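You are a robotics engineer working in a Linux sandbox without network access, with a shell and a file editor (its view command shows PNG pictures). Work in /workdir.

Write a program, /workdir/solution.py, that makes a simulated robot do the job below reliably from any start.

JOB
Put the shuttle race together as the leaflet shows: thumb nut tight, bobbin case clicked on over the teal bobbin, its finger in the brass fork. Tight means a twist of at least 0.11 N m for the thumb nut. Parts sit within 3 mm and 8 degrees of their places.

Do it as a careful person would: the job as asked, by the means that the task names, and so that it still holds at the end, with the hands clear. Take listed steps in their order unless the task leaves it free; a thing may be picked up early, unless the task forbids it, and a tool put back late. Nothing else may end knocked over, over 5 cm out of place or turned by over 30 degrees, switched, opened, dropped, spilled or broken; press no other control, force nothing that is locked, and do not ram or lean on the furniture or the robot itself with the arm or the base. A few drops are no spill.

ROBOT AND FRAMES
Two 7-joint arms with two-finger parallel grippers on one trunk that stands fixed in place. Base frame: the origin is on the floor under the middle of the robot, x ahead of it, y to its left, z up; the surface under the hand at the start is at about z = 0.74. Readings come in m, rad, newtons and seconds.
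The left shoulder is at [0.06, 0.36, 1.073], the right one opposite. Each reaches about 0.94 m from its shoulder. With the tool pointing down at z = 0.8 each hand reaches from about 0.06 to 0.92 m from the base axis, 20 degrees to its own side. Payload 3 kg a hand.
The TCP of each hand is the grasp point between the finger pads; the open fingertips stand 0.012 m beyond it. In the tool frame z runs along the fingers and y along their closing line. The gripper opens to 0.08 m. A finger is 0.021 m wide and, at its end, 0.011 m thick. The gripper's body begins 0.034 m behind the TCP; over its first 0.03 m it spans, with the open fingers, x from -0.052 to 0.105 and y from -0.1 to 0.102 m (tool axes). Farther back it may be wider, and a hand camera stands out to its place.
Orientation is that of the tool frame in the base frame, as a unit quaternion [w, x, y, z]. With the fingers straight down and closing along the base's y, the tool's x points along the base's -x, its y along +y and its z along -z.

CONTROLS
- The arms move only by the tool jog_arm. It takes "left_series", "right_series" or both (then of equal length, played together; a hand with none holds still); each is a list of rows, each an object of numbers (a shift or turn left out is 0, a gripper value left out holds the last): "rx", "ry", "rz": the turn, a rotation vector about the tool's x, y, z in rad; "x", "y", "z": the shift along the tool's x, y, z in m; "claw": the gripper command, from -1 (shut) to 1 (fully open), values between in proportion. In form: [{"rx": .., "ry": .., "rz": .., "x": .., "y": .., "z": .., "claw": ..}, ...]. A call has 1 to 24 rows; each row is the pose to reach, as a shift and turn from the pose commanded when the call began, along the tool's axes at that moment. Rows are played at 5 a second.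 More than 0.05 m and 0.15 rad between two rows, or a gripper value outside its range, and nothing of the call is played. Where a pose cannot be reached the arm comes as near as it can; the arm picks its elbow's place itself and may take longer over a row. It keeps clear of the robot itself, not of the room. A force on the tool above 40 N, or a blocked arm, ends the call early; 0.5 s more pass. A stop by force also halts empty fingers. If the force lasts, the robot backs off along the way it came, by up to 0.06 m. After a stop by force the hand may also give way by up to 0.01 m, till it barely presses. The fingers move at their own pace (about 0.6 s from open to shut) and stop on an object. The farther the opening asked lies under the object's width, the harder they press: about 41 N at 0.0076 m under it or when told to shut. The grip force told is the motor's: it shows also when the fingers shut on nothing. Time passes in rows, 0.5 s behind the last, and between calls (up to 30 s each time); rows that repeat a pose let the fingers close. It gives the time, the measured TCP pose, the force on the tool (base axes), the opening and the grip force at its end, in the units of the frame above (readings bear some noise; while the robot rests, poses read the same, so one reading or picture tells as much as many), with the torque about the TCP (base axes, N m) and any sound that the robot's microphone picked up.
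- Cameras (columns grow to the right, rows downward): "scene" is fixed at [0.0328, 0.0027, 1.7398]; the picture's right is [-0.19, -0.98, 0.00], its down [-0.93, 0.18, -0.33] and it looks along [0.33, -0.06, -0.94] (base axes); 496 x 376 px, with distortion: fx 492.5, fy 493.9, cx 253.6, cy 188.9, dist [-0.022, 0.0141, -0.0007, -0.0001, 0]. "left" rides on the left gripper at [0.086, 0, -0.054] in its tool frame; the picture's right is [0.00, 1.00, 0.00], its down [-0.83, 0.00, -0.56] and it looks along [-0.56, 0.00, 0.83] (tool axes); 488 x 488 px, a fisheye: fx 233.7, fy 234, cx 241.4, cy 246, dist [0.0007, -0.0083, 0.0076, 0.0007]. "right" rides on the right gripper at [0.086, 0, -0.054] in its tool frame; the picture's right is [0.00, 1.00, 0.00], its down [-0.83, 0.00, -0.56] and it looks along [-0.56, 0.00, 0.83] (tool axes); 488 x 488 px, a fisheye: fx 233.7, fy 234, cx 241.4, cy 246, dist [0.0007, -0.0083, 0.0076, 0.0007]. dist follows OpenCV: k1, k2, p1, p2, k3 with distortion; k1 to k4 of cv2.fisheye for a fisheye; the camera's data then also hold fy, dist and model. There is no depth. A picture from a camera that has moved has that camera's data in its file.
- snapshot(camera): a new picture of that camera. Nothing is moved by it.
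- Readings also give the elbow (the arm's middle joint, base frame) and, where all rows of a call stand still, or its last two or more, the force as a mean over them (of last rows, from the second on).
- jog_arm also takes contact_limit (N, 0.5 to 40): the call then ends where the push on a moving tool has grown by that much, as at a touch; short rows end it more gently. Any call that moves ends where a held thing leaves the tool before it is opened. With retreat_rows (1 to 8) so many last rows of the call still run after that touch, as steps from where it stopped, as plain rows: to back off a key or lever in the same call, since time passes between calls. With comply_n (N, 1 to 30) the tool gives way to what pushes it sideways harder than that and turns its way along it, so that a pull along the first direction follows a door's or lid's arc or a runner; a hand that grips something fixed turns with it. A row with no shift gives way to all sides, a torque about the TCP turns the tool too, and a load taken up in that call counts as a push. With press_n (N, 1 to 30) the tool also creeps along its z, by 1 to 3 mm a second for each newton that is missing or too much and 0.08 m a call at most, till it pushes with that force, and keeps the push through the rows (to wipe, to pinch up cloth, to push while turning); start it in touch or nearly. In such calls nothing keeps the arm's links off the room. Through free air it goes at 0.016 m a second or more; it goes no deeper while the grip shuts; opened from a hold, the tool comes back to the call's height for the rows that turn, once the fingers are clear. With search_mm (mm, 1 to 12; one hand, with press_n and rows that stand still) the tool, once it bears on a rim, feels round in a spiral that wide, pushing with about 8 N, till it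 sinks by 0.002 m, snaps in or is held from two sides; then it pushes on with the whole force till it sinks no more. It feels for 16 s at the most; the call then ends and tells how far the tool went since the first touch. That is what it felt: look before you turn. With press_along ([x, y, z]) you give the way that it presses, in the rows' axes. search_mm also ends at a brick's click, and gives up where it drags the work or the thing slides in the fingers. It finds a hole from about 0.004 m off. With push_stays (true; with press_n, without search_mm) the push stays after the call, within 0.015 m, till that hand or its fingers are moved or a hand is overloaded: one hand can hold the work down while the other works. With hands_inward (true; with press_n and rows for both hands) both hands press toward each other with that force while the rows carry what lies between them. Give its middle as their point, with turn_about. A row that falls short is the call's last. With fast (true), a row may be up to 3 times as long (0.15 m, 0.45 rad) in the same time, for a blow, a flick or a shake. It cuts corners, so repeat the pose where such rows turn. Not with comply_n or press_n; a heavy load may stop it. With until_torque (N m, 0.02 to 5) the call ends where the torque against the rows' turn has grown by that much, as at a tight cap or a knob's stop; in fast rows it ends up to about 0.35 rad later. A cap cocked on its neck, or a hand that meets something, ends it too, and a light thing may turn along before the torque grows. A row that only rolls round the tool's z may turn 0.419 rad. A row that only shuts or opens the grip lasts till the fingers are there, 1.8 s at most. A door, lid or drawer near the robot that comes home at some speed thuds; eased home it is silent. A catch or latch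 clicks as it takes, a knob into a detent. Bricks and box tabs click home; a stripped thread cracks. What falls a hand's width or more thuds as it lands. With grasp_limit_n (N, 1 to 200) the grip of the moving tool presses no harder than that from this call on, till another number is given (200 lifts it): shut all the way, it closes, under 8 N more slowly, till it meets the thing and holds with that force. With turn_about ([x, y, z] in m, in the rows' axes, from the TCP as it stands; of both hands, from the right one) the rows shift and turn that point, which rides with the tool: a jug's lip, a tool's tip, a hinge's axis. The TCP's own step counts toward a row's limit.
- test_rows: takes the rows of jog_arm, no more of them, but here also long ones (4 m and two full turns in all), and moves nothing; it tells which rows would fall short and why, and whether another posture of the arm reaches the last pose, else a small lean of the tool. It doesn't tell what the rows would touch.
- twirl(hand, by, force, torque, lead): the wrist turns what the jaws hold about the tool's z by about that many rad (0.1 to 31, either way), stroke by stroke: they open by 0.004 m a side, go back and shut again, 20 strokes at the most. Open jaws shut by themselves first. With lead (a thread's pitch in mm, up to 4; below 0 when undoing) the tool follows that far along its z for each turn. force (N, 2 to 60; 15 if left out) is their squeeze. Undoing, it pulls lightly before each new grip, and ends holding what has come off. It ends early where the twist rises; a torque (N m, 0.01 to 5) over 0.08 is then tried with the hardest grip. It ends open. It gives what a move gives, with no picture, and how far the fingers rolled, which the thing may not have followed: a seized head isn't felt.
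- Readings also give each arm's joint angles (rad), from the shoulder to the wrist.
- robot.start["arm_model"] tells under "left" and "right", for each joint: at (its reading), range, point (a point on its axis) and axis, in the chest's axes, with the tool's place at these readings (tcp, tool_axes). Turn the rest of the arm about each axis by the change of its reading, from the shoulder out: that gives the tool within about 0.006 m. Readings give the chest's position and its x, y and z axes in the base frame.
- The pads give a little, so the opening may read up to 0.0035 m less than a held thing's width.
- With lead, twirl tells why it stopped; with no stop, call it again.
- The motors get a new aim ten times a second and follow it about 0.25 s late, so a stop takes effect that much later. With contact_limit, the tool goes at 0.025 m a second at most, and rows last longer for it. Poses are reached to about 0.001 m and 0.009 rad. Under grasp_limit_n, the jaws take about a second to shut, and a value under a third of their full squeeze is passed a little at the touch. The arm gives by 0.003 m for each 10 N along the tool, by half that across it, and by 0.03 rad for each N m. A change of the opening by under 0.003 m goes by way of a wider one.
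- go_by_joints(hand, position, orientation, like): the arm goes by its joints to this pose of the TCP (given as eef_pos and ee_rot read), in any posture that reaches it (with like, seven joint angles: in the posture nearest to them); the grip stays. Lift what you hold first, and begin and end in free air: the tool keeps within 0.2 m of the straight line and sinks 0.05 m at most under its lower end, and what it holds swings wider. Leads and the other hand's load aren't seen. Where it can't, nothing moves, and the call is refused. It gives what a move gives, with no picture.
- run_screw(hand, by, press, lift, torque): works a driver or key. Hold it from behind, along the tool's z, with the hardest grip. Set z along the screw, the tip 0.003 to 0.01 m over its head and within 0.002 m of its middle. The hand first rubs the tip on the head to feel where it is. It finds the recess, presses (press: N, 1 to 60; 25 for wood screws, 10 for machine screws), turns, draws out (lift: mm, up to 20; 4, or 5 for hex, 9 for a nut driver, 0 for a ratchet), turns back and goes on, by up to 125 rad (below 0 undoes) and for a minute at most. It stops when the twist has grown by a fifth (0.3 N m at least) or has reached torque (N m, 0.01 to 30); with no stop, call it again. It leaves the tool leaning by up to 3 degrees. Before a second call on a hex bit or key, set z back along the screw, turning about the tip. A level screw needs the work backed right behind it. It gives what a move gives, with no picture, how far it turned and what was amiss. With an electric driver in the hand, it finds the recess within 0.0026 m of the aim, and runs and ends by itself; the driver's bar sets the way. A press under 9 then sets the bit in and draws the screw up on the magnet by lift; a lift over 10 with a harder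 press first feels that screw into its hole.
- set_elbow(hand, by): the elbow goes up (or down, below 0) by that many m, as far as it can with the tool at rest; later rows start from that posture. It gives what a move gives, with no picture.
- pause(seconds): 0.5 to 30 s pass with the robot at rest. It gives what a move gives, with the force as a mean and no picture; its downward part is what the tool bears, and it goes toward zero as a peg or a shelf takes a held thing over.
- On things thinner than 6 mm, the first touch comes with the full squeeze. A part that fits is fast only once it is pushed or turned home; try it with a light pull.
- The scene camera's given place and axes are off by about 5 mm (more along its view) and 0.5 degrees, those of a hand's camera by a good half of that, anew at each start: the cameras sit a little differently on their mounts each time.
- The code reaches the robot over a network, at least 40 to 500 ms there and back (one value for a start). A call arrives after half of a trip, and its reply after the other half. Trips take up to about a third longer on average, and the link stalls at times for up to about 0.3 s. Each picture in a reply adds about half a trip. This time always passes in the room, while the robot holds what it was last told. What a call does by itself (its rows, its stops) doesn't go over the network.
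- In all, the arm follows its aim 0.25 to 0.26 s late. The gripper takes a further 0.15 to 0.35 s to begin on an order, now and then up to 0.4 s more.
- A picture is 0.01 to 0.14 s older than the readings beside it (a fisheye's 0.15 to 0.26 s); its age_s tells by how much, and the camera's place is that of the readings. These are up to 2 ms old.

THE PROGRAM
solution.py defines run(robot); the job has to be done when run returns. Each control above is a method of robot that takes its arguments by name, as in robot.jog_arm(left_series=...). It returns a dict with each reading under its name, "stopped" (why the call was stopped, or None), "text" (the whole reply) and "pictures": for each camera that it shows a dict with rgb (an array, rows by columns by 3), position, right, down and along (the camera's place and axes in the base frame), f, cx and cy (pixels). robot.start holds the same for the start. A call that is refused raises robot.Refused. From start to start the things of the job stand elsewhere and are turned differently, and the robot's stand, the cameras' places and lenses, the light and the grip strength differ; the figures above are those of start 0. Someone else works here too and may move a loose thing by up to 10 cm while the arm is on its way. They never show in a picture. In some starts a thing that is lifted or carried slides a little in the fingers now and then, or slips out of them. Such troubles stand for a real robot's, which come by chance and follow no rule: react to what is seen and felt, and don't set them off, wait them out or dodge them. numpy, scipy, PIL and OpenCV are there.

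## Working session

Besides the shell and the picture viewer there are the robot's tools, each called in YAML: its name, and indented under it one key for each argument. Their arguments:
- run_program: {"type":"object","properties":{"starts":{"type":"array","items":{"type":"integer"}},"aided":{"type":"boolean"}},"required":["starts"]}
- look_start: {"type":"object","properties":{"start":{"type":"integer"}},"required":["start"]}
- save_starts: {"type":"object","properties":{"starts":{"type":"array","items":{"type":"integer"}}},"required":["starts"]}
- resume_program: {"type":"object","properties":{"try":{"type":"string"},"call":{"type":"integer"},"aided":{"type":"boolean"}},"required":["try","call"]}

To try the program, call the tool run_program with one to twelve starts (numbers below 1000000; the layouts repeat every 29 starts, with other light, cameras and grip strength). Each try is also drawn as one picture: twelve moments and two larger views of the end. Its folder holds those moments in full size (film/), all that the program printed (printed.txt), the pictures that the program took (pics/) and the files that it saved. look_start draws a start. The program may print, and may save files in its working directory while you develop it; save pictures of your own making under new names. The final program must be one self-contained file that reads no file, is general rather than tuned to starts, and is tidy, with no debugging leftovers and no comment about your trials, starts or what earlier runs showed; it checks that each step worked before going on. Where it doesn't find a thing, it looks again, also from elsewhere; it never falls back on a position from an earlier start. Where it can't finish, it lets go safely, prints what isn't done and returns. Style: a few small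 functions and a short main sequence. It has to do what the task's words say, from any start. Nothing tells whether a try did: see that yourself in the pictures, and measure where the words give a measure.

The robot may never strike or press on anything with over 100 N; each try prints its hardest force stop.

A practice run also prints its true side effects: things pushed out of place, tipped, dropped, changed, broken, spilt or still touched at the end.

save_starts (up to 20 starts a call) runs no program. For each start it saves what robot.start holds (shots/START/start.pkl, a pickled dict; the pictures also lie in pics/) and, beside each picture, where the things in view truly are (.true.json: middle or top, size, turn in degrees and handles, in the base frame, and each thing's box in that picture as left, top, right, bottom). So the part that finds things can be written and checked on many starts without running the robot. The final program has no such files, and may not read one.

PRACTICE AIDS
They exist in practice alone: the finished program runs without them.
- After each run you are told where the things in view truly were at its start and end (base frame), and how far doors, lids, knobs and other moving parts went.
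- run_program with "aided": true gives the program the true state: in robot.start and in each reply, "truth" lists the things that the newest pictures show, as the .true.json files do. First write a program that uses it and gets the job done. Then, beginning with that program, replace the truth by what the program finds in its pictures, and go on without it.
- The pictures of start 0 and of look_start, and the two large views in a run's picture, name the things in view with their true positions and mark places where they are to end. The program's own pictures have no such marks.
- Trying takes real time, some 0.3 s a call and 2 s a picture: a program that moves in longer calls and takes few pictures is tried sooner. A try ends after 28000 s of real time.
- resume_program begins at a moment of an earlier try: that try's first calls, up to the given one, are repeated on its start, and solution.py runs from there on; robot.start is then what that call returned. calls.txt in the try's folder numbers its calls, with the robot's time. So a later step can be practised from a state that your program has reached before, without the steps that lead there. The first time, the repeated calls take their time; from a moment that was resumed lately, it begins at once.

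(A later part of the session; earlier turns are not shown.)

View /workdir/view/scene0.png

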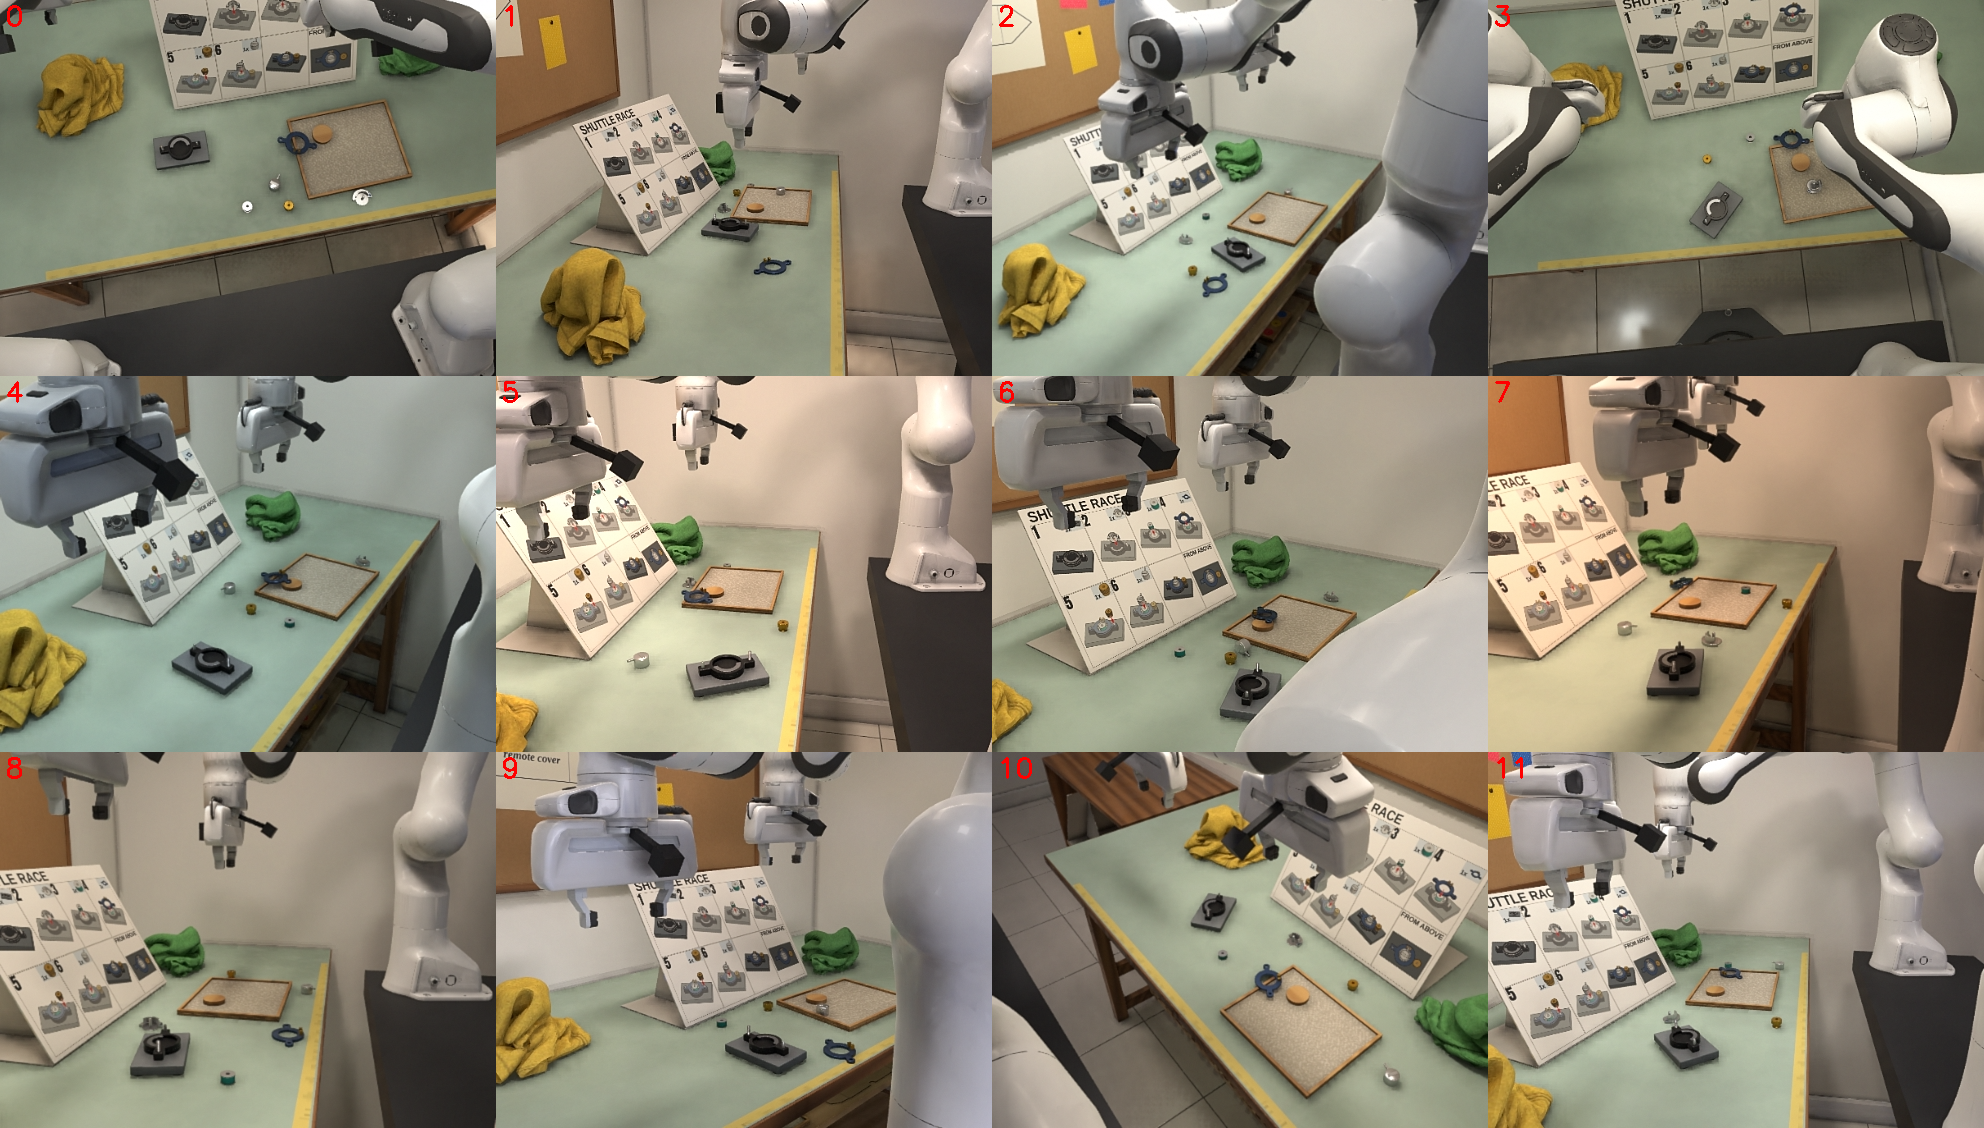

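```bash
cd /workdir; for n in "bobbin case" "race ring" "shuttle hook" "shuttle race" "teal bobbin" "thumb nut" "leaflet" "tray"; do echo "== $n"; grep "$n" dev/layouts.txt | sed "s/.*$n//" | awk '{printf "%d:%s\n", NR-1, $0}' | sed 's/\[0\.0[0-9]*, 0\.0[0-9]*, 0\.0[0-9]*\]//; s/\[0.116, 0.072, 0.043\]//; s/\[0.42, 0.193, 0.265\]//; s/\[0.23, 0.19, 0.015\]//' | tr -d ',' | paste - - - ; done; grep -v -E "cam|bobbin case|race ring|shuttle hook|shuttle race|teal bobbin|thumb nut|leaflet|tray" dev/layouts.txt
```

```text
== bobbin case
0: [0.373 -0.096 0.749]  -127.0 0 [0.74 0.758]	1: [0.511 -0.334 0.755]  46.0 0 [0.746 0.764]	2: [0.516 -0.344 0.749]  176.0 0 [0.74 0.758]
3: [0.669 -0.352 0.749]  -171.0 0 [0.74 0.758]	4: [0.592 0.092 0.749]  -14.0 0 [0.74 0.758]	5: [0.571 0.13 0.749]  -43.0 0 [0.74 0.758]
6: [0.495 -0.112 0.75]  -4.0 90 [0.731 0.769]	7: [0.624 0.131 0.749]  94.0 0 [0.74 0.758]	8: [0.29 -0.272 0.749]  49.0 0 [0.74 0.758]
9: [0.463 0.029 0.755]  40.0 0 [0.746 0.764]	10: [0.556 -0.444 0.749]  -16.0 0 [0.74 0.758]	11: [0.389 -0.283 0.749]  -109.0 0 [0.74 0.758]
12: [0.608 -0.293 0.749]  98.0 0 [0.74 0.758]	13: [0.465 -0.26 0.755]  -131.0 0 [0.746 0.764]	14: [0.286 -0.047 0.749]  -164.0 0 [0.74 0.758]
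15: [0.656 -0.186 0.749]  -46.0 0 [0.74 0.758]	16: [0.59 0.223 0.749]  110.0 0 [0.74 0.758]	17: [0.547 -0.095 0.755]  -41.0 0 [0.746 0.764]
18: [0.445 -0.073 0.749]  -11.0 0 [0.74 0.758]	19: [0.364 -0.235 0.755]  73.0 0 [0.746 0.764]	20: [0.3 -0.041 0.749]  -164.0 0 [0.74 0.758]
21: [0.511 -0.331 0.749]  119.0 0 [0.74 0.758]	22: [0.488 -0.056 0.755]  -43.0 0 [0.746 0.764]	23: [0.291 0.0 0.749]  -111.0 0 [0.74 0.758]
24: [0.718 -0.297 0.749]  -38.0 0 [0.74 0.758]	25: [0.392 -0.23 0.749]  -71.0 0 [0.74 0.758]	26: [0.548 -0.078 0.749]  59.0 0 [0.74 0.758]
27: [0.4 -0.316 0.749]  90.0 0 [0.74 0.758]	28: [0.36 -0.143 0.755]  -38.0 0 [0.746 0.764]	
== race ring
0: [0.453 -0.161 0.757]  71.0 7 [0.745 0.77]	1: [0.49 0.071 0.746]  -139.0 0 [0.74 0.753]	2: [0.468 0.131 0.746]  -88.0 0 [0.74 0.753]
3: [0.614 -0.208 0.755]  -104.0 19 [0.736 0.774]	4: [0.524 0.004 0.759]  166.0 7 [0.746 0.772]	5: [0.545 -0.122 0.759]  151.0 4 [0.75 0.769]
6: [0.533 -0.245 0.76]  -46.0 4 [0.75 0.77]	7: [0.638 -0.125 0.753]  -70.0 15 [0.737 0.77]	8: [0.308 -0.036 0.746]  100.0 0 [0.74 0.753]
9: [0.351 0.125 0.746]  155.0 0 [0.74 0.753]	10: [0.53 -0.159 0.757]  -124.0 0 [0.751 0.764]	11: [0.506 -0.192 0.755]  -39.0 5 [0.744 0.766]
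12: [0.77 -0.013 0.746]  92.0 0 [0.74 0.753]	13: [0.348 -0.075 0.746]  -8.0 0 [0.74 0.753]	14: [0.348 0.197 0.746]  -4.0 0 [0.74 0.753]
15: [0.475 -0.18 0.753]  -84.0 16 [0.735 0.772]	16: [0.51 -0.203 0.756]  -64.0 5 [0.745 0.767]	17: [0.5 0.061 0.746]  -145.0 0 [0.74 0.753]
18: [0.539 -0.385 0.755]  -110.0 13 [0.738 0.773]	19: [0.264 -0.216 0.746]  65.0 0 [0.74 0.753]	20: [0.455 -0.038 0.76]  68.0 16 [0.745 0.774]
21: [0.528 -0.152 0.752]  -34.0 0 [0.746 0.759]	22: [0.359 0.007 0.746]  150.0 0 [0.74 0.753]	23: [0.462 -0.015 0.759]  41.0 5 [0.749 0.77]
24: [0.415 -0.228 0.746]  79.0 0 [0.74 0.753]	25: [0.447 -0.05 0.757]  169.0 0 [0.751 0.764]	26: [0.676 -0.182 0.756]  18.0 14 [0.738 0.774]
27: [0.392 -0.062 0.756]  -95.0 4 [0.746 0.766]	28: [0.342 0.021 0.757]  57.0 0 [0.751 0.764]	
== shuttle hook
0: [0.309 -0.269 0.749]  -90.0 0 [0.74 0.758]	1: [0.647 -0.209 0.749]  -94.0 0 [0.74 0.757]	2: [0.629 0.013 0.749]  -20.0 0 [0.74 0.757]
3: [0.493 -0.248 0.755]  127.0 0 [0.746 0.763]	4: [0.395 -0.196 0.749]  -32.0 0 [0.74 0.757]	5: [0.589 -0.216 0.749]  126.0 0 [0.74 0.757]
6: [0.466 -0.435 0.749]  -26.0 0 [0.74 0.757]	7: [0.47 0.119 0.749]  -49.0 0 [0.74 0.757]	8: [0.543 -0.03 0.749]  -175.0 0 [0.74 0.757]
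9: [0.658 -0.095 0.749]  -104.0 0 [0.74 0.757]	10: [0.579 0.078 0.749]  77.0 0 [0.74 0.757]	11: [0.705 -0.28 0.749]  -151.0 0 [0.74 0.757]
12: [0.352 -0.352 0.749]  121.0 0 [0.74 0.757]	13: [0.412 -0.094 0.755]  -143.0 0 [0.746 0.763]	14: [0.505 -0.06 0.755]  50.0 0 [0.746 0.763]
15: [0.376 -0.273 0.749]  151.0 0 [0.74 0.757]	16: [0.647 -0.133 0.749]  -108.0 0 [0.74 0.757]	17: [0.591 -0.088 0.749]  180.0 0 [0.74 0.757]
18: [0.318 0.058 0.749]  52.0 0 [0.74 0.757]	19: [0.548 -0.144 0.749]  -12.0 0 [0.74 0.758]	20: [0.709 -0.095 0.749]  -34.0 0 [0.74 0.757]
21: [0.345 -0.084 0.749]  95.0 0 [0.74 0.757]	22: [0.299 -0.08 0.749]  -156.0 0 [0.74 0.757]	23: [0.511 -0.165 0.755]  11.0 0 [0.746 0.763]
24: [0.428 -0.33 0.749]  45.0 0 [0.74 0.757]	25: [0.455 -0.002 0.749]  -43.0 0 [0.74 0.757]	26: [0.307 -0.249 0.749]  13.0 0 [0.74 0.757]
27: [0.5 0.1 0.749]  177.0 0 [0.74 0.757]		
== shuttle race
0: [0.485 0.091 0.761]  89.0 0 [0.74 0.783]	1: [0.605 -0.077 0.761]  -8.0 0 [0.74 0.783]	2: [0.481 0.012 0.761]  160.0 0 [0.74 0.783]
3: [0.457 -0.014 0.761]  140.0 0 [0.74 0.783]	4: [0.468 0.323 0.761]  174.0 0 [0.74 0.783]	5: [0.421 0.14 0.761]  -153.0 0 [0.74 0.783]
6: [0.406 0.001 0.761]  -71.0 0 [0.74 0.783]	7: [0.478 0.239 0.761]  109.0 0 [0.74 0.783]	8: [0.479 0.08 0.761]  104.0 0 [0.74 0.783]
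9: [0.426 0.225 0.761]  4.0 0 [0.74 0.783]	10: [0.572 0.087 0.761]  -145.0 0 [0.74 0.783]	11: [0.515 0.192 0.761]  -49.0 0 [0.74 0.783]
12: [0.632 0.18 0.761]  46.0 0 [0.74 0.783]	13: [0.574 0.116 0.761]  -81.0 0 [0.74 0.783]	14: [0.375 0.329 0.761]  95.0 0 [0.74 0.783]
15: [0.531 0.155 0.761]  43.0 0 [0.74 0.783]	16: [0.444 0.183 0.761]  11.0 0 [0.74 0.783]	17: [0.465 0.223 0.761]  105.0 0 [0.74 0.783]
18: [0.412 0.064 0.761]  -96.0 0 [0.74 0.783]	19: [0.406 0.115 0.761]  -95.0 0 [0.74 0.783]	20: [0.477 0.112 0.761]  99.0 0 [0.74 0.783]
21: [0.572 0.211 0.761]  -148.0 0 [0.74 0.783]	22: [0.482 0.139 0.761]  85.0 0 [0.74 0.783]	23: [0.486 0.189 0.761]  -21.0 0 [0.74 0.783]
24: [0.61 -0.027 0.761]  -54.0 0 [0.74 0.783]	25: [0.479 0.125 0.761]  95.0 0 [0.74 0.783]	26: [0.557 0.085 0.761]  -109.0 0 [0.74 0.783]
27: [0.347 0.207 0.761]  74.0 0 [0.74 0.783]	28: [0.471 0.304 0.761]  179.0 0 [0.74 0.783]	
== teal bobbin
0: [0.332 -0.028 0.746]  93.0 0 [0.74 0.751]	1: [0.606 -0.385 0.746]  -108.0 0 [0.74 0.751]	2: [0.65 -0.106 0.746]  116.0 0 [0.74 0.751]
3: [0.627 -0.11 0.746]  4.0 0 [0.74 0.751]	4: [0.421 0.135 0.746]  168.0 0 [0.74 0.751]	5: [0.527 -0.339 0.746]  -35.0 0 [0.74 0.751]
6: [0.59 -0.042 0.746]  -72.0 0 [0.74 0.751]	7: [0.483 -0.115 0.752]  154.0 0 [0.746 0.757]	8: [0.369 0.131 0.746]  -142.0 0 [0.74 0.751]
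9: [0.57 0.196 0.746]  155.0 0 [0.74 0.751]	10: [0.505 -0.04 0.746]  116.0 0 [0.74 0.751]	11: [0.527 -0.273 0.746]  58.0 0 [0.74 0.751]
12: [0.493 0.031 0.746]  96.0 0 [0.74 0.751]	13: [0.549 -0.307 0.752]  -119.0 0 [0.746 0.757]	14: [0.309 0.238 0.746]  66.0 0 [0.74 0.751]
15: [0.717 -0.062 0.746]  -139.0 0 [0.74 0.751]	16: [0.488 0.059 0.746]  136.0 0 [0.74 0.751]	17: [0.458 -0.059 0.752]  116.0 0 [0.746 0.757]
18: [0.398 -0.219 0.746]  -73.0 0 [0.74 0.751]	19: [0.368 -0.363 0.746]  31.0 0 [0.74 0.751]	20: [0.315 -0.093 0.746]  18.0 0 [0.74 0.751]
21: [0.594 -0.255 0.752]  -96.0 0 [0.746 0.757]	22: [0.344 -0.183 0.746]  138.0 0 [0.74 0.751]	23: [0.357 -0.178 0.752]  -179.0 0 [0.746 0.757]
24: [0.702 -0.108 0.746]  162.0 0 [0.74 0.751]	25: [0.634 0.037 0.746]  -170.0 0 [0.74 0.751]	26: [0.666 -0.029 0.746]  -55.0 0 [0.74 0.751]
27: [0.356 0.032 0.746]  104.0 0 [0.74 0.751]	28: [0.402 0.21 0.746]  91.0 0 [0.74 0.751]	
== thumb nut
0: [0.317 -0.113 0.748]  -129.0 0 [0.74 0.756]	1: [0.635 -0.319 0.748]  -35.0 0 [0.74 0.756]	2: [0.534 0.12 0.748]  28.0 0 [0.74 0.756]
3: [0.581 -0.002 0.748]  7.0 0 [0.74 0.756]	4: [0.507 0.135 0.748]  0.0 0 [0.74 0.756]	5: [0.352 -0.036 0.748]  -69.0 0 [0.74 0.756]
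6: [0.498 -0.07 0.748]  -176.0 0 [0.74 0.756]	7: [0.384 -0.072 0.748]  179.0 0 [0.74 0.756]	8: [0.48 -0.366 0.748]  73.0 0 [0.74 0.756]
9: [0.568 0.074 0.748]  -159.0 0 [0.74 0.756]	10: [0.656 -0.268 0.748]  12.0 0 [0.74 0.756]	11: [0.364 0.075 0.748]  -159.0 0 [0.74 0.756]
12: [0.516 -0.164 0.748]  -161.0 0 [0.74 0.756]	13: [0.611 -0.287 0.748]  179.0 0 [0.74 0.756]	14: [0.507 -0.187 0.748]  143.0 0 [0.74 0.756]
15: [0.651 0.133 0.748]  -171.0 0 [0.74 0.756]	16: [0.611 -0.246 0.748]  -36.0 0 [0.74 0.756]	17: [0.394 0.07 0.748]  -12.0 0 [0.74 0.756]
18: [0.631 -0.278 0.748]  -170.0 0 [0.74 0.756]	19: [0.551 -0.149 0.748]  -68.0 0 [0.74 0.756]	20: [0.47 -0.178 0.754]  87.0 0 [0.746 0.762]
21: [0.613 -0.032 0.748]  -136.0 0 [0.74 0.756]	22: [0.526 -0.122 0.754]  -47.0 0 [0.746 0.762]	23: [0.55 -0.183 0.748]  -45.0 0 [0.74 0.756]
24: [0.487 0.073 0.748]  -27.0 0 [0.74 0.756]	25: [0.394 -0.175 0.748]  86.0 0 [0.74 0.756]	26: [0.651 -0.392 0.748]  -54.0 0 [0.74 0.756]
27: [0.313 -0.006 0.748]  32.0 0 [0.74 0.756]	28: [0.346 0.139 0.748]  64.0 0 [0.74 0.756]	
== leaflet
0: [0.683 -0.118 0.873]  -90.0 0 [0.74 1.005]	1: [0.813 -0.154 0.873]  -99.0 0 [0.74 1.005]	2: [0.806 -0.072 0.873]  -92.0 0 [0.74 1.005]
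3: [0.817 -0.069 0.873]  -83.0 0 [0.74 1.005]	4: [0.766 0.082 0.873]  -81.0 0 [0.74 1.005]	5: [0.744 -0.084 0.873]  -92.0 0 [0.74 1.005]
6: [0.756 -0.114 0.873]  -92.0 0 [0.74 1.005]	7: [0.815 0.062 0.873]  -85.0 0 [0.74 1.005]	8: [0.709 -0.073 0.873]  -91.0 0 [0.74 1.005]
9: [0.724 0.063 0.873]  -82.0 0 [0.74 1.005]	10: [0.815 -0.151 0.873]  -89.0 0 [0.74 1.005]	11: [0.773 0.064 0.873]  -104.0 0 [0.74 1.005]
12: [0.745 -0.078 0.873]  -90.0 0 [0.74 1.005]	13: [0.664 0.124 0.873]  -83.0 0 [0.74 1.005]	14: [0.868 0.161 0.873]  -86.0 0 [0.74 1.005]
15: [0.758 -0.008 0.873]  -88.0 0 [0.74 1.005]	16: [0.816 -0.121 0.873]  -84.0 0 [0.74 1.005]	17: [0.716 -0.088 0.873]  -95.0 0 [0.74 1.005]
18: [0.707 0.05 0.873]  -85.0 0 [0.74 1.005]	19: [0.873 -0.033 0.873]  -91.0 0 [0.74 1.005]	20: [0.716 0.062 0.873]  -90.0 0 [0.74 1.005]
21: [0.721 0.021 0.873]  -79.0 0 [0.74 1.005]	22: [0.863 -0.102 0.873]  -90.0 0 [0.74 1.005]	23: [0.793 0.059 0.873]  -94.0 0 [0.74 1.005]
24: [0.866 0.015 0.873]  -97.0 0 [0.74 1.005]	25: [0.671 -0.014 0.873]  -96.0 0 [0.74 1.005]	26: [0.709 0.088 0.873]  -92.0 0 [0.74 1.005]
== tray
0: [0.424 -0.268 0.747]  -88.0 0 [0.74 0.755]	1: [0.525 -0.26 0.747]  -90.0 0 [0.74 0.755]	2: [0.48 -0.204 0.747]  -89.0 0 [0.74 0.755]
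3: [0.515 -0.274 0.747]  -85.0 0 [0.74 0.755]	4: [0.44 -0.04 0.747]  -92.0 0 [0.74 0.755]	5: [0.475 -0.21 0.747]  -90.0 0 [0.74 0.755]
6: [0.475 -0.26 0.747]  -90.0 0 [0.74 0.755]	7: [0.525 -0.06 0.747]  -90.0 0 [0.74 0.755]	8: [0.425 -0.21 0.747]  -90.0 0 [0.74 0.755]
9: [0.479 -0.072 0.747]  -92.0 0 [0.74 0.755]	10: [0.511 -0.272 0.747]  -88.0 0 [0.74 0.755]	11: [0.475 -0.11 0.747]  -90.0 0 [0.74 0.755]
12: [0.664 -0.088 0.747]  -67.0 0 [0.74 0.755]	13: [0.475 -0.21 0.747]  -90.0 0 [0.74 0.755]	14: [0.425 -0.06 0.747]  -90.0 0 [0.74 0.755]
15: [0.575 -0.06 0.747]  -90.0 0 [0.74 0.755]	16: [0.475 -0.11 0.747]  -90.0 0 [0.74 0.755]	17: [0.525 -0.11 0.747]  -90.0 0 [0.74 0.755]
18: [0.525 -0.26 0.747]  -90.0 0 [0.74 0.755]	19: [0.4 -0.203 0.747]  -94.0 0 [0.74 0.755]	20: [0.432 -0.108 0.747]  -93.0 0 [0.74 0.755]
21: [0.575 -0.16 0.747]  -90.0 0 [0.74 0.755]	22: [0.486 -0.14 0.747]  -87.0 0 [0.74 0.755]	23: [0.425 -0.11 0.747]  -90.0 0 [0.74 0.755]
24: [0.541 -0.232 0.747]  -92.0 0 [0.74 0.755]	25: [0.525 -0.16 0.747]  -90.0 0 [0.74 0.755]	26: [0.575 -0.21 0.747]  -90.0 0 [0.74 0.755]
27: [0.428 -0.148 0.747]  -90.0 0 [0.74 0.755]	28: [0.425 -0.06 0.747]  -90.0 0 [0.74 0.755]	
```

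```bash
cd /workdir; cat > dev/lib0.py <<'E'
import numpy as np, cv2, pickle, json
from scipy.spatial.transform import Rotation as Rot

CAM_POS = np.array([0.086, 0, -0.054])
DOWN = np.diag([-1.0, 1.0, -1.0])

def rz(a): return Rot.from_rotvec([0, 0, a]).as_matrix()
def ry(a): return Rot.from_rotvec([0, a, 0]).as_matrix()
def rx(a): return Rot.from_rotvec([a, 0, 0]).as_matrix()
def quat(R):
    q = Rot.from_matrix(R).as_quat(); return [float(q[3]), *map(float, q[:3])]
def mat(q): return Rot.from_quat([q[1], q[2], q[3], q[0]]).as_matrix()

class Arm:
    def __init__(s, robot, side):
        s.robot, s.side = robot, side
        s.take(robot.start)
    def take(s, r):
        s.r = r
        s.p = np.array(r[s.side + '_eef_pos']); s.R = mat(r[s.side + '_ee_rot'])
        s.w = r[s.side + '_gripper_width']; s.F = np.array(r[s.side + '_wrist_force'])
        return r
    def go(s, p, R, **k):
        return s.take(s.robot.go_by_joints(hand=s.side, position=[float(v) for v in p], orientation=quat(R), **k))
    def rows(s, p, R, step=0.04, turn=0.14, claw=None):
        d = s.R.T @ (np.array(p) - s.p); rv = Rot.from_matrix(s.R.T @ R).as_rotvec()
        n = int(max(1, np.ceil(np.linalg.norm(d) / step), np.ceil(np.linalg.norm(rv) / turn)))
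        out = []
        for i in range(1, n + 1):
            row = dict(zip(['x', 'y', 'z', 'rx', 'ry', 'rz'], map(float, np.r_[d, rv] * i / n)))
            if claw is not None: row['claw'] = claw
            out.append(row)
        return out
    def jog(s, rows, **k):
        return s.take(s.robot.jog_arm(**{s.side + '_series': rows}, **k))
    def move(s, p, R=None, step=0.04, claw=None, **k):
        R = s.R if R is None else R
        rows = s.rows(p, R, step, claw=claw)
        while len(rows) > 24:
            s.jog(rows[:20], **k); rows = s.rows(p, R, step, claw=claw)
        return s.jog(rows, **k)
    def snap(s):
        r = s.take(s.robot.snapshot(camera=s.side)); return r['pictures'][s.side]

def save(name, pic, **extra):
    cv2.imwrite(name + '.png', pic['rgb'][:, :, ::-1])
    pickle.dump(dict(pic, **extra), open(name + '.pkl', 'wb'))
E
cat dev/lib0.py > solution.py; cat >> solution.py <<'E'

def run(robot):
    T = {t['name']: t for t in robot.start['truth']} if isinstance(robot.start['truth'], list) else robot.start['truth']
    print(robot.start['truth'])
    A = Arm(robot, 'right')
    R = ry(-np.radians(22)) @ DOWN
    print(R)
    k = 0
    for z, x in [(0.94, 0.675), (0.83, 0.62)]:
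        for y in ([-0.275, -0.17, -0.065, 0.04] if z > 0.9 else [0.04, -0.065, -0.17, -0.275]):
            c = np.array([x, y, z]) + 0.15 * np.array([-0.87, 0, 0.5])
            r = A.move(c - R @ CAM_POS, R) if k < 2 else A.go(c - R @ CAM_POS, R)
            print(r['text'], list(r['pictures']), r.keys())
            save(f'leaf{k}', A.snap()); k += 1
E
```

```text
(no output)
```

run_program:
  starts: [0]
  aided: true

```text
start 0: the program crashed; ended at 2 s after 2 calls; force stops 0; side effects: none; picture: runs/004_start0/film.png
truly, at the start (base frame, m): shuttle race middle [0.485, 0.091, 0.761], turned 89.0 degrees; shuttle hook middle [0.309, -0.269, 0.749], turned -90.0 degrees; teal bobbin middle [0.332, -0.028, 0.746], turned 93.0 degrees; race ring middle [0.453, -0.161, 0.757], turned 71.0 degrees; thumb nut middle [0.317, -0.113, 0.748], turned -129.0 degrees; bobbin case middle [0.373, -0.096, 0.749], turned -127.0 degrees; yellow t-shirt middle [0.656, 0.3, 0.777]; leaflet middle [0.683, -0.118, 0.873], turned -90.0 degrees; shuttle parts tray middle [0.424, -0.268, 0.747], turned -88.0 degrees; green long-sleeved top middle [0.653, -0.503, 0.769]
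truly, at the end (base frame, m): shuttle race middle [0.485, 0.091, 0.761], turned 89.0 degrees; shuttle hook middle [0.309, -0.269, 0.749], turned -90.0 degrees; teal bobbin middle [0.332, -0.028, 0.746], turned 93.0 degrees; race ring middle [0.453, -0.161, 0.757], turned 71.0 degrees; thumb nut middle [0.317, -0.113, 0.748], turned -129.0 degrees; bobbin case middle [0.373, -0.096, 0.749], turned -127.0 degrees; leaflet middle [0.683, -0.118, 0.873], turned -90.0 degrees; yellow t-shirt middle [0.656, 0.3, 0.777]; green long-sleeved top middle [0.653, -0.503, 0.769]; shuttle parts tray middle [0.424, -0.268, 0.747], turned -88.0 degrees
leaflet', 'centre': [0.683, -0.118, 0.873], 'size': [0.42, 0.193, 0.265], 'yaw': -90.0, 'tilt': 0, 'foot_top_z': [0.74, 1.005]}, {'name': 'shuttle parts tray', 'centre': [0.424, -0.268, 0.747], 'size': [0.23, 0.19, 0.015], 'yaw': -88.0, 'tilt': 0, 'foot_top_z': [0.74, 0.755]}, {'name': 'green long-sleeved top', 'centre': [0.653, -0.503, 0.769], 'corners': [[0.572, -0.486, 0.754], [0.695, -0.615, 0.75], [0.747, -0.519, 0.776], [0.617, -0.385, 0.775]], 'top_z': 0.842}]
[[-0.92718385  0.          0.37460659]
 [ 0.          1.          0.        ]
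 [-0.37460659  0.         -0.92718385]]
time_s: 1.4
left_eef_pos: [0.6104, 0.2903, 1.0727]
left_ee_rot: [0.0, 0.0, 1.0, 0.0]
left_wrist_force: [0.0, -0.7, 0.1]
left_torque: [-0.03, -0.02, 0.01]
left_gripper_width: 0.08
left_gripper_force: 0.0
left_joint angles: [0.058, 0.021, 0.07, 2.039, -0.002, 1.08, 0.129]
left_elbow: [0.1479, 0.3485, 1.3875]
right_eef_pos: [0.644, -0.2739, 0.9969]
right_ee_rot: [0.188, 0.0, 0.982, 0.0]
right_wrist_force: [0.5, 0.2, 0.4]
right_torque: [0.01, -0.03, -0.02]
right_gripper_width: 0.0798
right_gripper_force: 0.1
right_joint angles: [0.056, 0.087, 0.089, 2.297, -0.157, 0.389, 0.276]
right_elbow: [0.1656, -0.3442, 1.3817]
right joints allow a turn about the tool's z of: [1.745, -4.014]
chest position: [-0.0001, 0.0001, 1.073]
chest axes: [[1.0, 0.0, 0.0001], [0.0, 1.0, -0.0001], [-0.0001, 0.0001, 1.0]] [] dict_keys(['stopped', 'text', 'time_s', 'left_eef_pos', 'left_ee_rot', 'left_wrist_force', 'left_torque', 'left_gripper_width', 'left_gripper_force', 'left_joint angles', 'left_elbow', 'right_eef_pos', 'right_ee_rot', 'right_wrist_force', 'right_torque', 'right_gripper_width', 'right_gripper_force', 'right_joint angles', 'right_elbow', "right joints allow a turn about the tool's z of", 'chest position', 'chest axes', 'truth', 'pictures'])
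Traceback (most recent call last):
  File "solution.py", line 61, in run
    save(f'leaf{k}', A.snap()); k += 1
                     ~~~~~~^^
  File "solution.py", line 43, in snap
    r = s.take(s.robot.snapshot(camera=s.side)); return r['pictures'][s.side]
  File "solution.py", line 20, in take
    s.p = np.array(r[s.side + '_eef_pos']); s.R = mat(r[s.side + '_ee_rot'])
                   ~^^^^^^^^^^^^^^^^^^^^^
KeyError: 'right_eef_pos'
```

```bash
cd /workdir; sed -i "s/r = s.take(s.robot.snapshot(camera=s.side)); return/r = s.robot.snapshot(camera=s.side); s.last = r; return/" dev/lib0.py
cat dev/lib0.py > solution.py; cat >> solution.py <<'E'

def run(robot):
    A = Arm(robot, 'right')
    R = ry(-np.radians(22)) @ DOWN
    k = 0
    for z, x in [(0.94, 0.675), (0.83, 0.62)]:
        for y in ([-0.275, -0.17, -0.065, 0.04] if z > 0.9 else [0.04, -0.065, -0.17, -0.275]):
            c = np.array([x, y, z]) + 0.15 * np.array([-0.87, 0, 0.5])
            r = A.move(c - R @ CAM_POS, R)
            print(r['time_s'], r['stopped'], A.p, c - R @ CAM_POS)
            save(f'leaf{k}', A.snap()); k += 1
    print(A.last['text'], A.last.keys())
E
```

```text
(no output)
```

run_program:
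  starts: [0]
  aided: true

```text
start 0: the program ran to its end; ended at 12 s after 16 calls; force stops 0; side effects: none; picture: runs/005_start0/film.png
truly, at the start (base frame, m): shuttle race middle [0.485, 0.091, 0.761], turned 89.0 degrees; shuttle hook middle [0.309, -0.269, 0.749], turned -90.0 degrees; teal bobbin middle [0.332, -0.028, 0.746], turned 93.0 degrees; race ring middle [0.453, -0.161, 0.757], turned 71.0 degrees; thumb nut middle [0.317, -0.113, 0.748], turned -129.0 degrees; bobbin case middle [0.373, -0.096, 0.749], turned -127.0 degrees; yellow t-shirt middle [0.656, 0.3, 0.777]; leaflet middle [0.683, -0.118, 0.873], turned -90.0 degrees; shuttle parts tray middle [0.424, -0.268, 0.747], turned -88.0 degrees; green long-sleeved top middle [0.653, -0.503, 0.769]
truly, at the end (base frame, m): shuttle race middle [0.485, 0.091, 0.761], turned 89.0 degrees; shuttle hook middle [0.309, -0.269, 0.749], turned -90.0 degrees; teal bobbin middle [0.332, -0.028, 0.746], turned 93.0 degrees; race ring middle [0.453, -0.161, 0.757], turned 71.0 degrees; thumb nut middle [0.317, -0.113, 0.748], turned -129.0 degrees; bobbin case middle [0.373, -0.096, 0.749], turned -127.0 degrees; leaflet middle [0.683, -0.118, 0.873], turned -90.0 degrees; shuttle parts tray middle [0.424, -0.268, 0.747], turned -88.0 degrees; green long-sleeved top middle [0.653, -0.503, 0.769]; yellow t-shirt middle [0.656, 0.3, 0.777]
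1.4 None [ 0.6441 -0.2744  0.9972] [ 0.64446657 -0.275       0.99714824]
2.7 None [ 0.6476 -0.1714  0.9965] [ 0.64446657 -0.17        0.99714824]
4.0 None [ 0.6417 -0.0665  0.9988] [ 0.64446657 -0.065       0.99714824]
5.3 None [0.6451 0.0416 0.9968] [0.64446657 0.04       0.99714824]
6.8 None [0.5897 0.0366 0.8883] [0.58946657 0.04       0.88714824]
8.1 None [ 0.5895 -0.0641  0.8854] [ 0.58946657 -0.065       0.88714824]
9.4 None [ 0.5878 -0.1692  0.8878] [ 0.58946657 -0.17        0.88714824]
11.4 None [ 0.5895 -0.2734  0.8857] [ 0.58946657 -0.275       0.88714824]
taken dict_keys(['stopped', 'text', 'taken', 'truth', 'pictures'])
```

```bash
cd /workdir; ls runs/005_start0 runs/005_start0/*/ | head -80; cat runs/005_start0/calls.txt | cut -c1-200 | head -5; cat > dev/geo.py <<'E'
import numpy as np, cv2, pickle
def project(pic, P):
    P=np.asarray(P,float); d=P-pic['position']
    x=d@pic['right']; y=d@pic['down']; z=d@pic['along']
    k=pic['dist']
    if pic['model']=='fisheye':
        r=np.hypot(x,y)+1e-12; t=np.arctan2(r,z); t2=t*t
        s=t*(1+t2*(k[0]+t2*(k[1]+t2*(k[2]+t2*k[3]))))/r
        u,v=x*s,y*s
    else:
        a,b=x/z,y/z; r2=a*a+b*b; s=1+r2*(k[0]+r2*(k[1]+r2*k[4]))
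        u=a*s+2*k[2]*a*b+k[3]*(r2+2*a*a); v=b*s+k[2]*(r2+2*b*b)+2*k[3]*a*b
    return np.stack([pic['f']*u+pic['cx'],pic['fy']*v+pic['cy']],-1)
def plane(pic,c,ex,ey,w,h,res,interp=cv2.INTER_CUBIC):
    a=(np.arange(int(w/res))+.5)*res-w/2; b=(np.arange(int(h/res))+.5)*res-h/2
    P=np.array(c)+a[None,:,None]*np.array(ex)+b[:,None,None]*np.array(ey)
    uv=project(pic,P).astype(np.float32)
    return cv2.remap(pic['rgb'],uv[...,0],uv[...,1],interp)
def load(f): return pickle.load(open(f,'rb'))
def put(f,im): cv2.imwrite(f,np.ascontiguousarray(im[:,:,::-1]) if im.ndim==3 else im)
def grid(ims,n):
    ims=list(ims)
    while len(ims)%n: ims.append(np.zeros_like(ims[0]))
    return np.vstack([np.hstack(ims[i:i+n]) for i in range(0,len(ims),n)])
E
cat > dev/leaf.py <<'E'
import sys; sys.path.insert(0,'dev')
from geo import *
ims=[]
for k in [3,2,1,0,4,5,6,7]:
    p=load(f'runs/005_start0/leaf{k}.pkl')
    c=p['position']+0.15*np.array([0.87,0,-0.5])
    ims.append(plane(p,c,[0,-1,0],[-0.5,0,-0.87],0.15,0.16,0.0002))
put('view/leafA.png',grid(ims[:4],2)); put('view/leafB.png',grid(ims[4:],2))
E
python3 dev/leaf.py
```

```text
runs/005_start0:
calls.txt
film
film.png
leaf0.pkl
leaf0.png
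leaf1.pkl
leaf1.png
leaf2.pkl
leaf2.png
leaf3.pkl
leaf3.png
leaf4.pkl
leaf4.png
leaf5.pkl
leaf5.png
leaf6.pkl
leaf6.png
leaf7.pkl
leaf7.png
pics
printed.txt
solution.py

runs/005_start0/film/:
00_0s.png
01_0s.png
02_5s.png
03_5s.png
04_5s.png
05_5s.png
06_11s.png
07_11s.png
08_11s.png
09_11s.png
10_12s.png
11_12s.png

runs/005_start0/pics/:
000_left.json
000_left.png
000_right.json
000_right.png
000_scene.json
000_scene.png
002_right.json
002_right.png
004_right.json
004_right.png
006_right.json
006_right.png
009_right.json
009_right.png
011_right.json
011_right.png
013_right.json
013_right.png
015_right.json
015_right.png
018_right.json
018_right.png
1 1.4 s jog_arm
2 1.5 s snapshot
3 2.7 s jog_arm
4 2.8 s snapshot
5 4.0 s jog_arm
```

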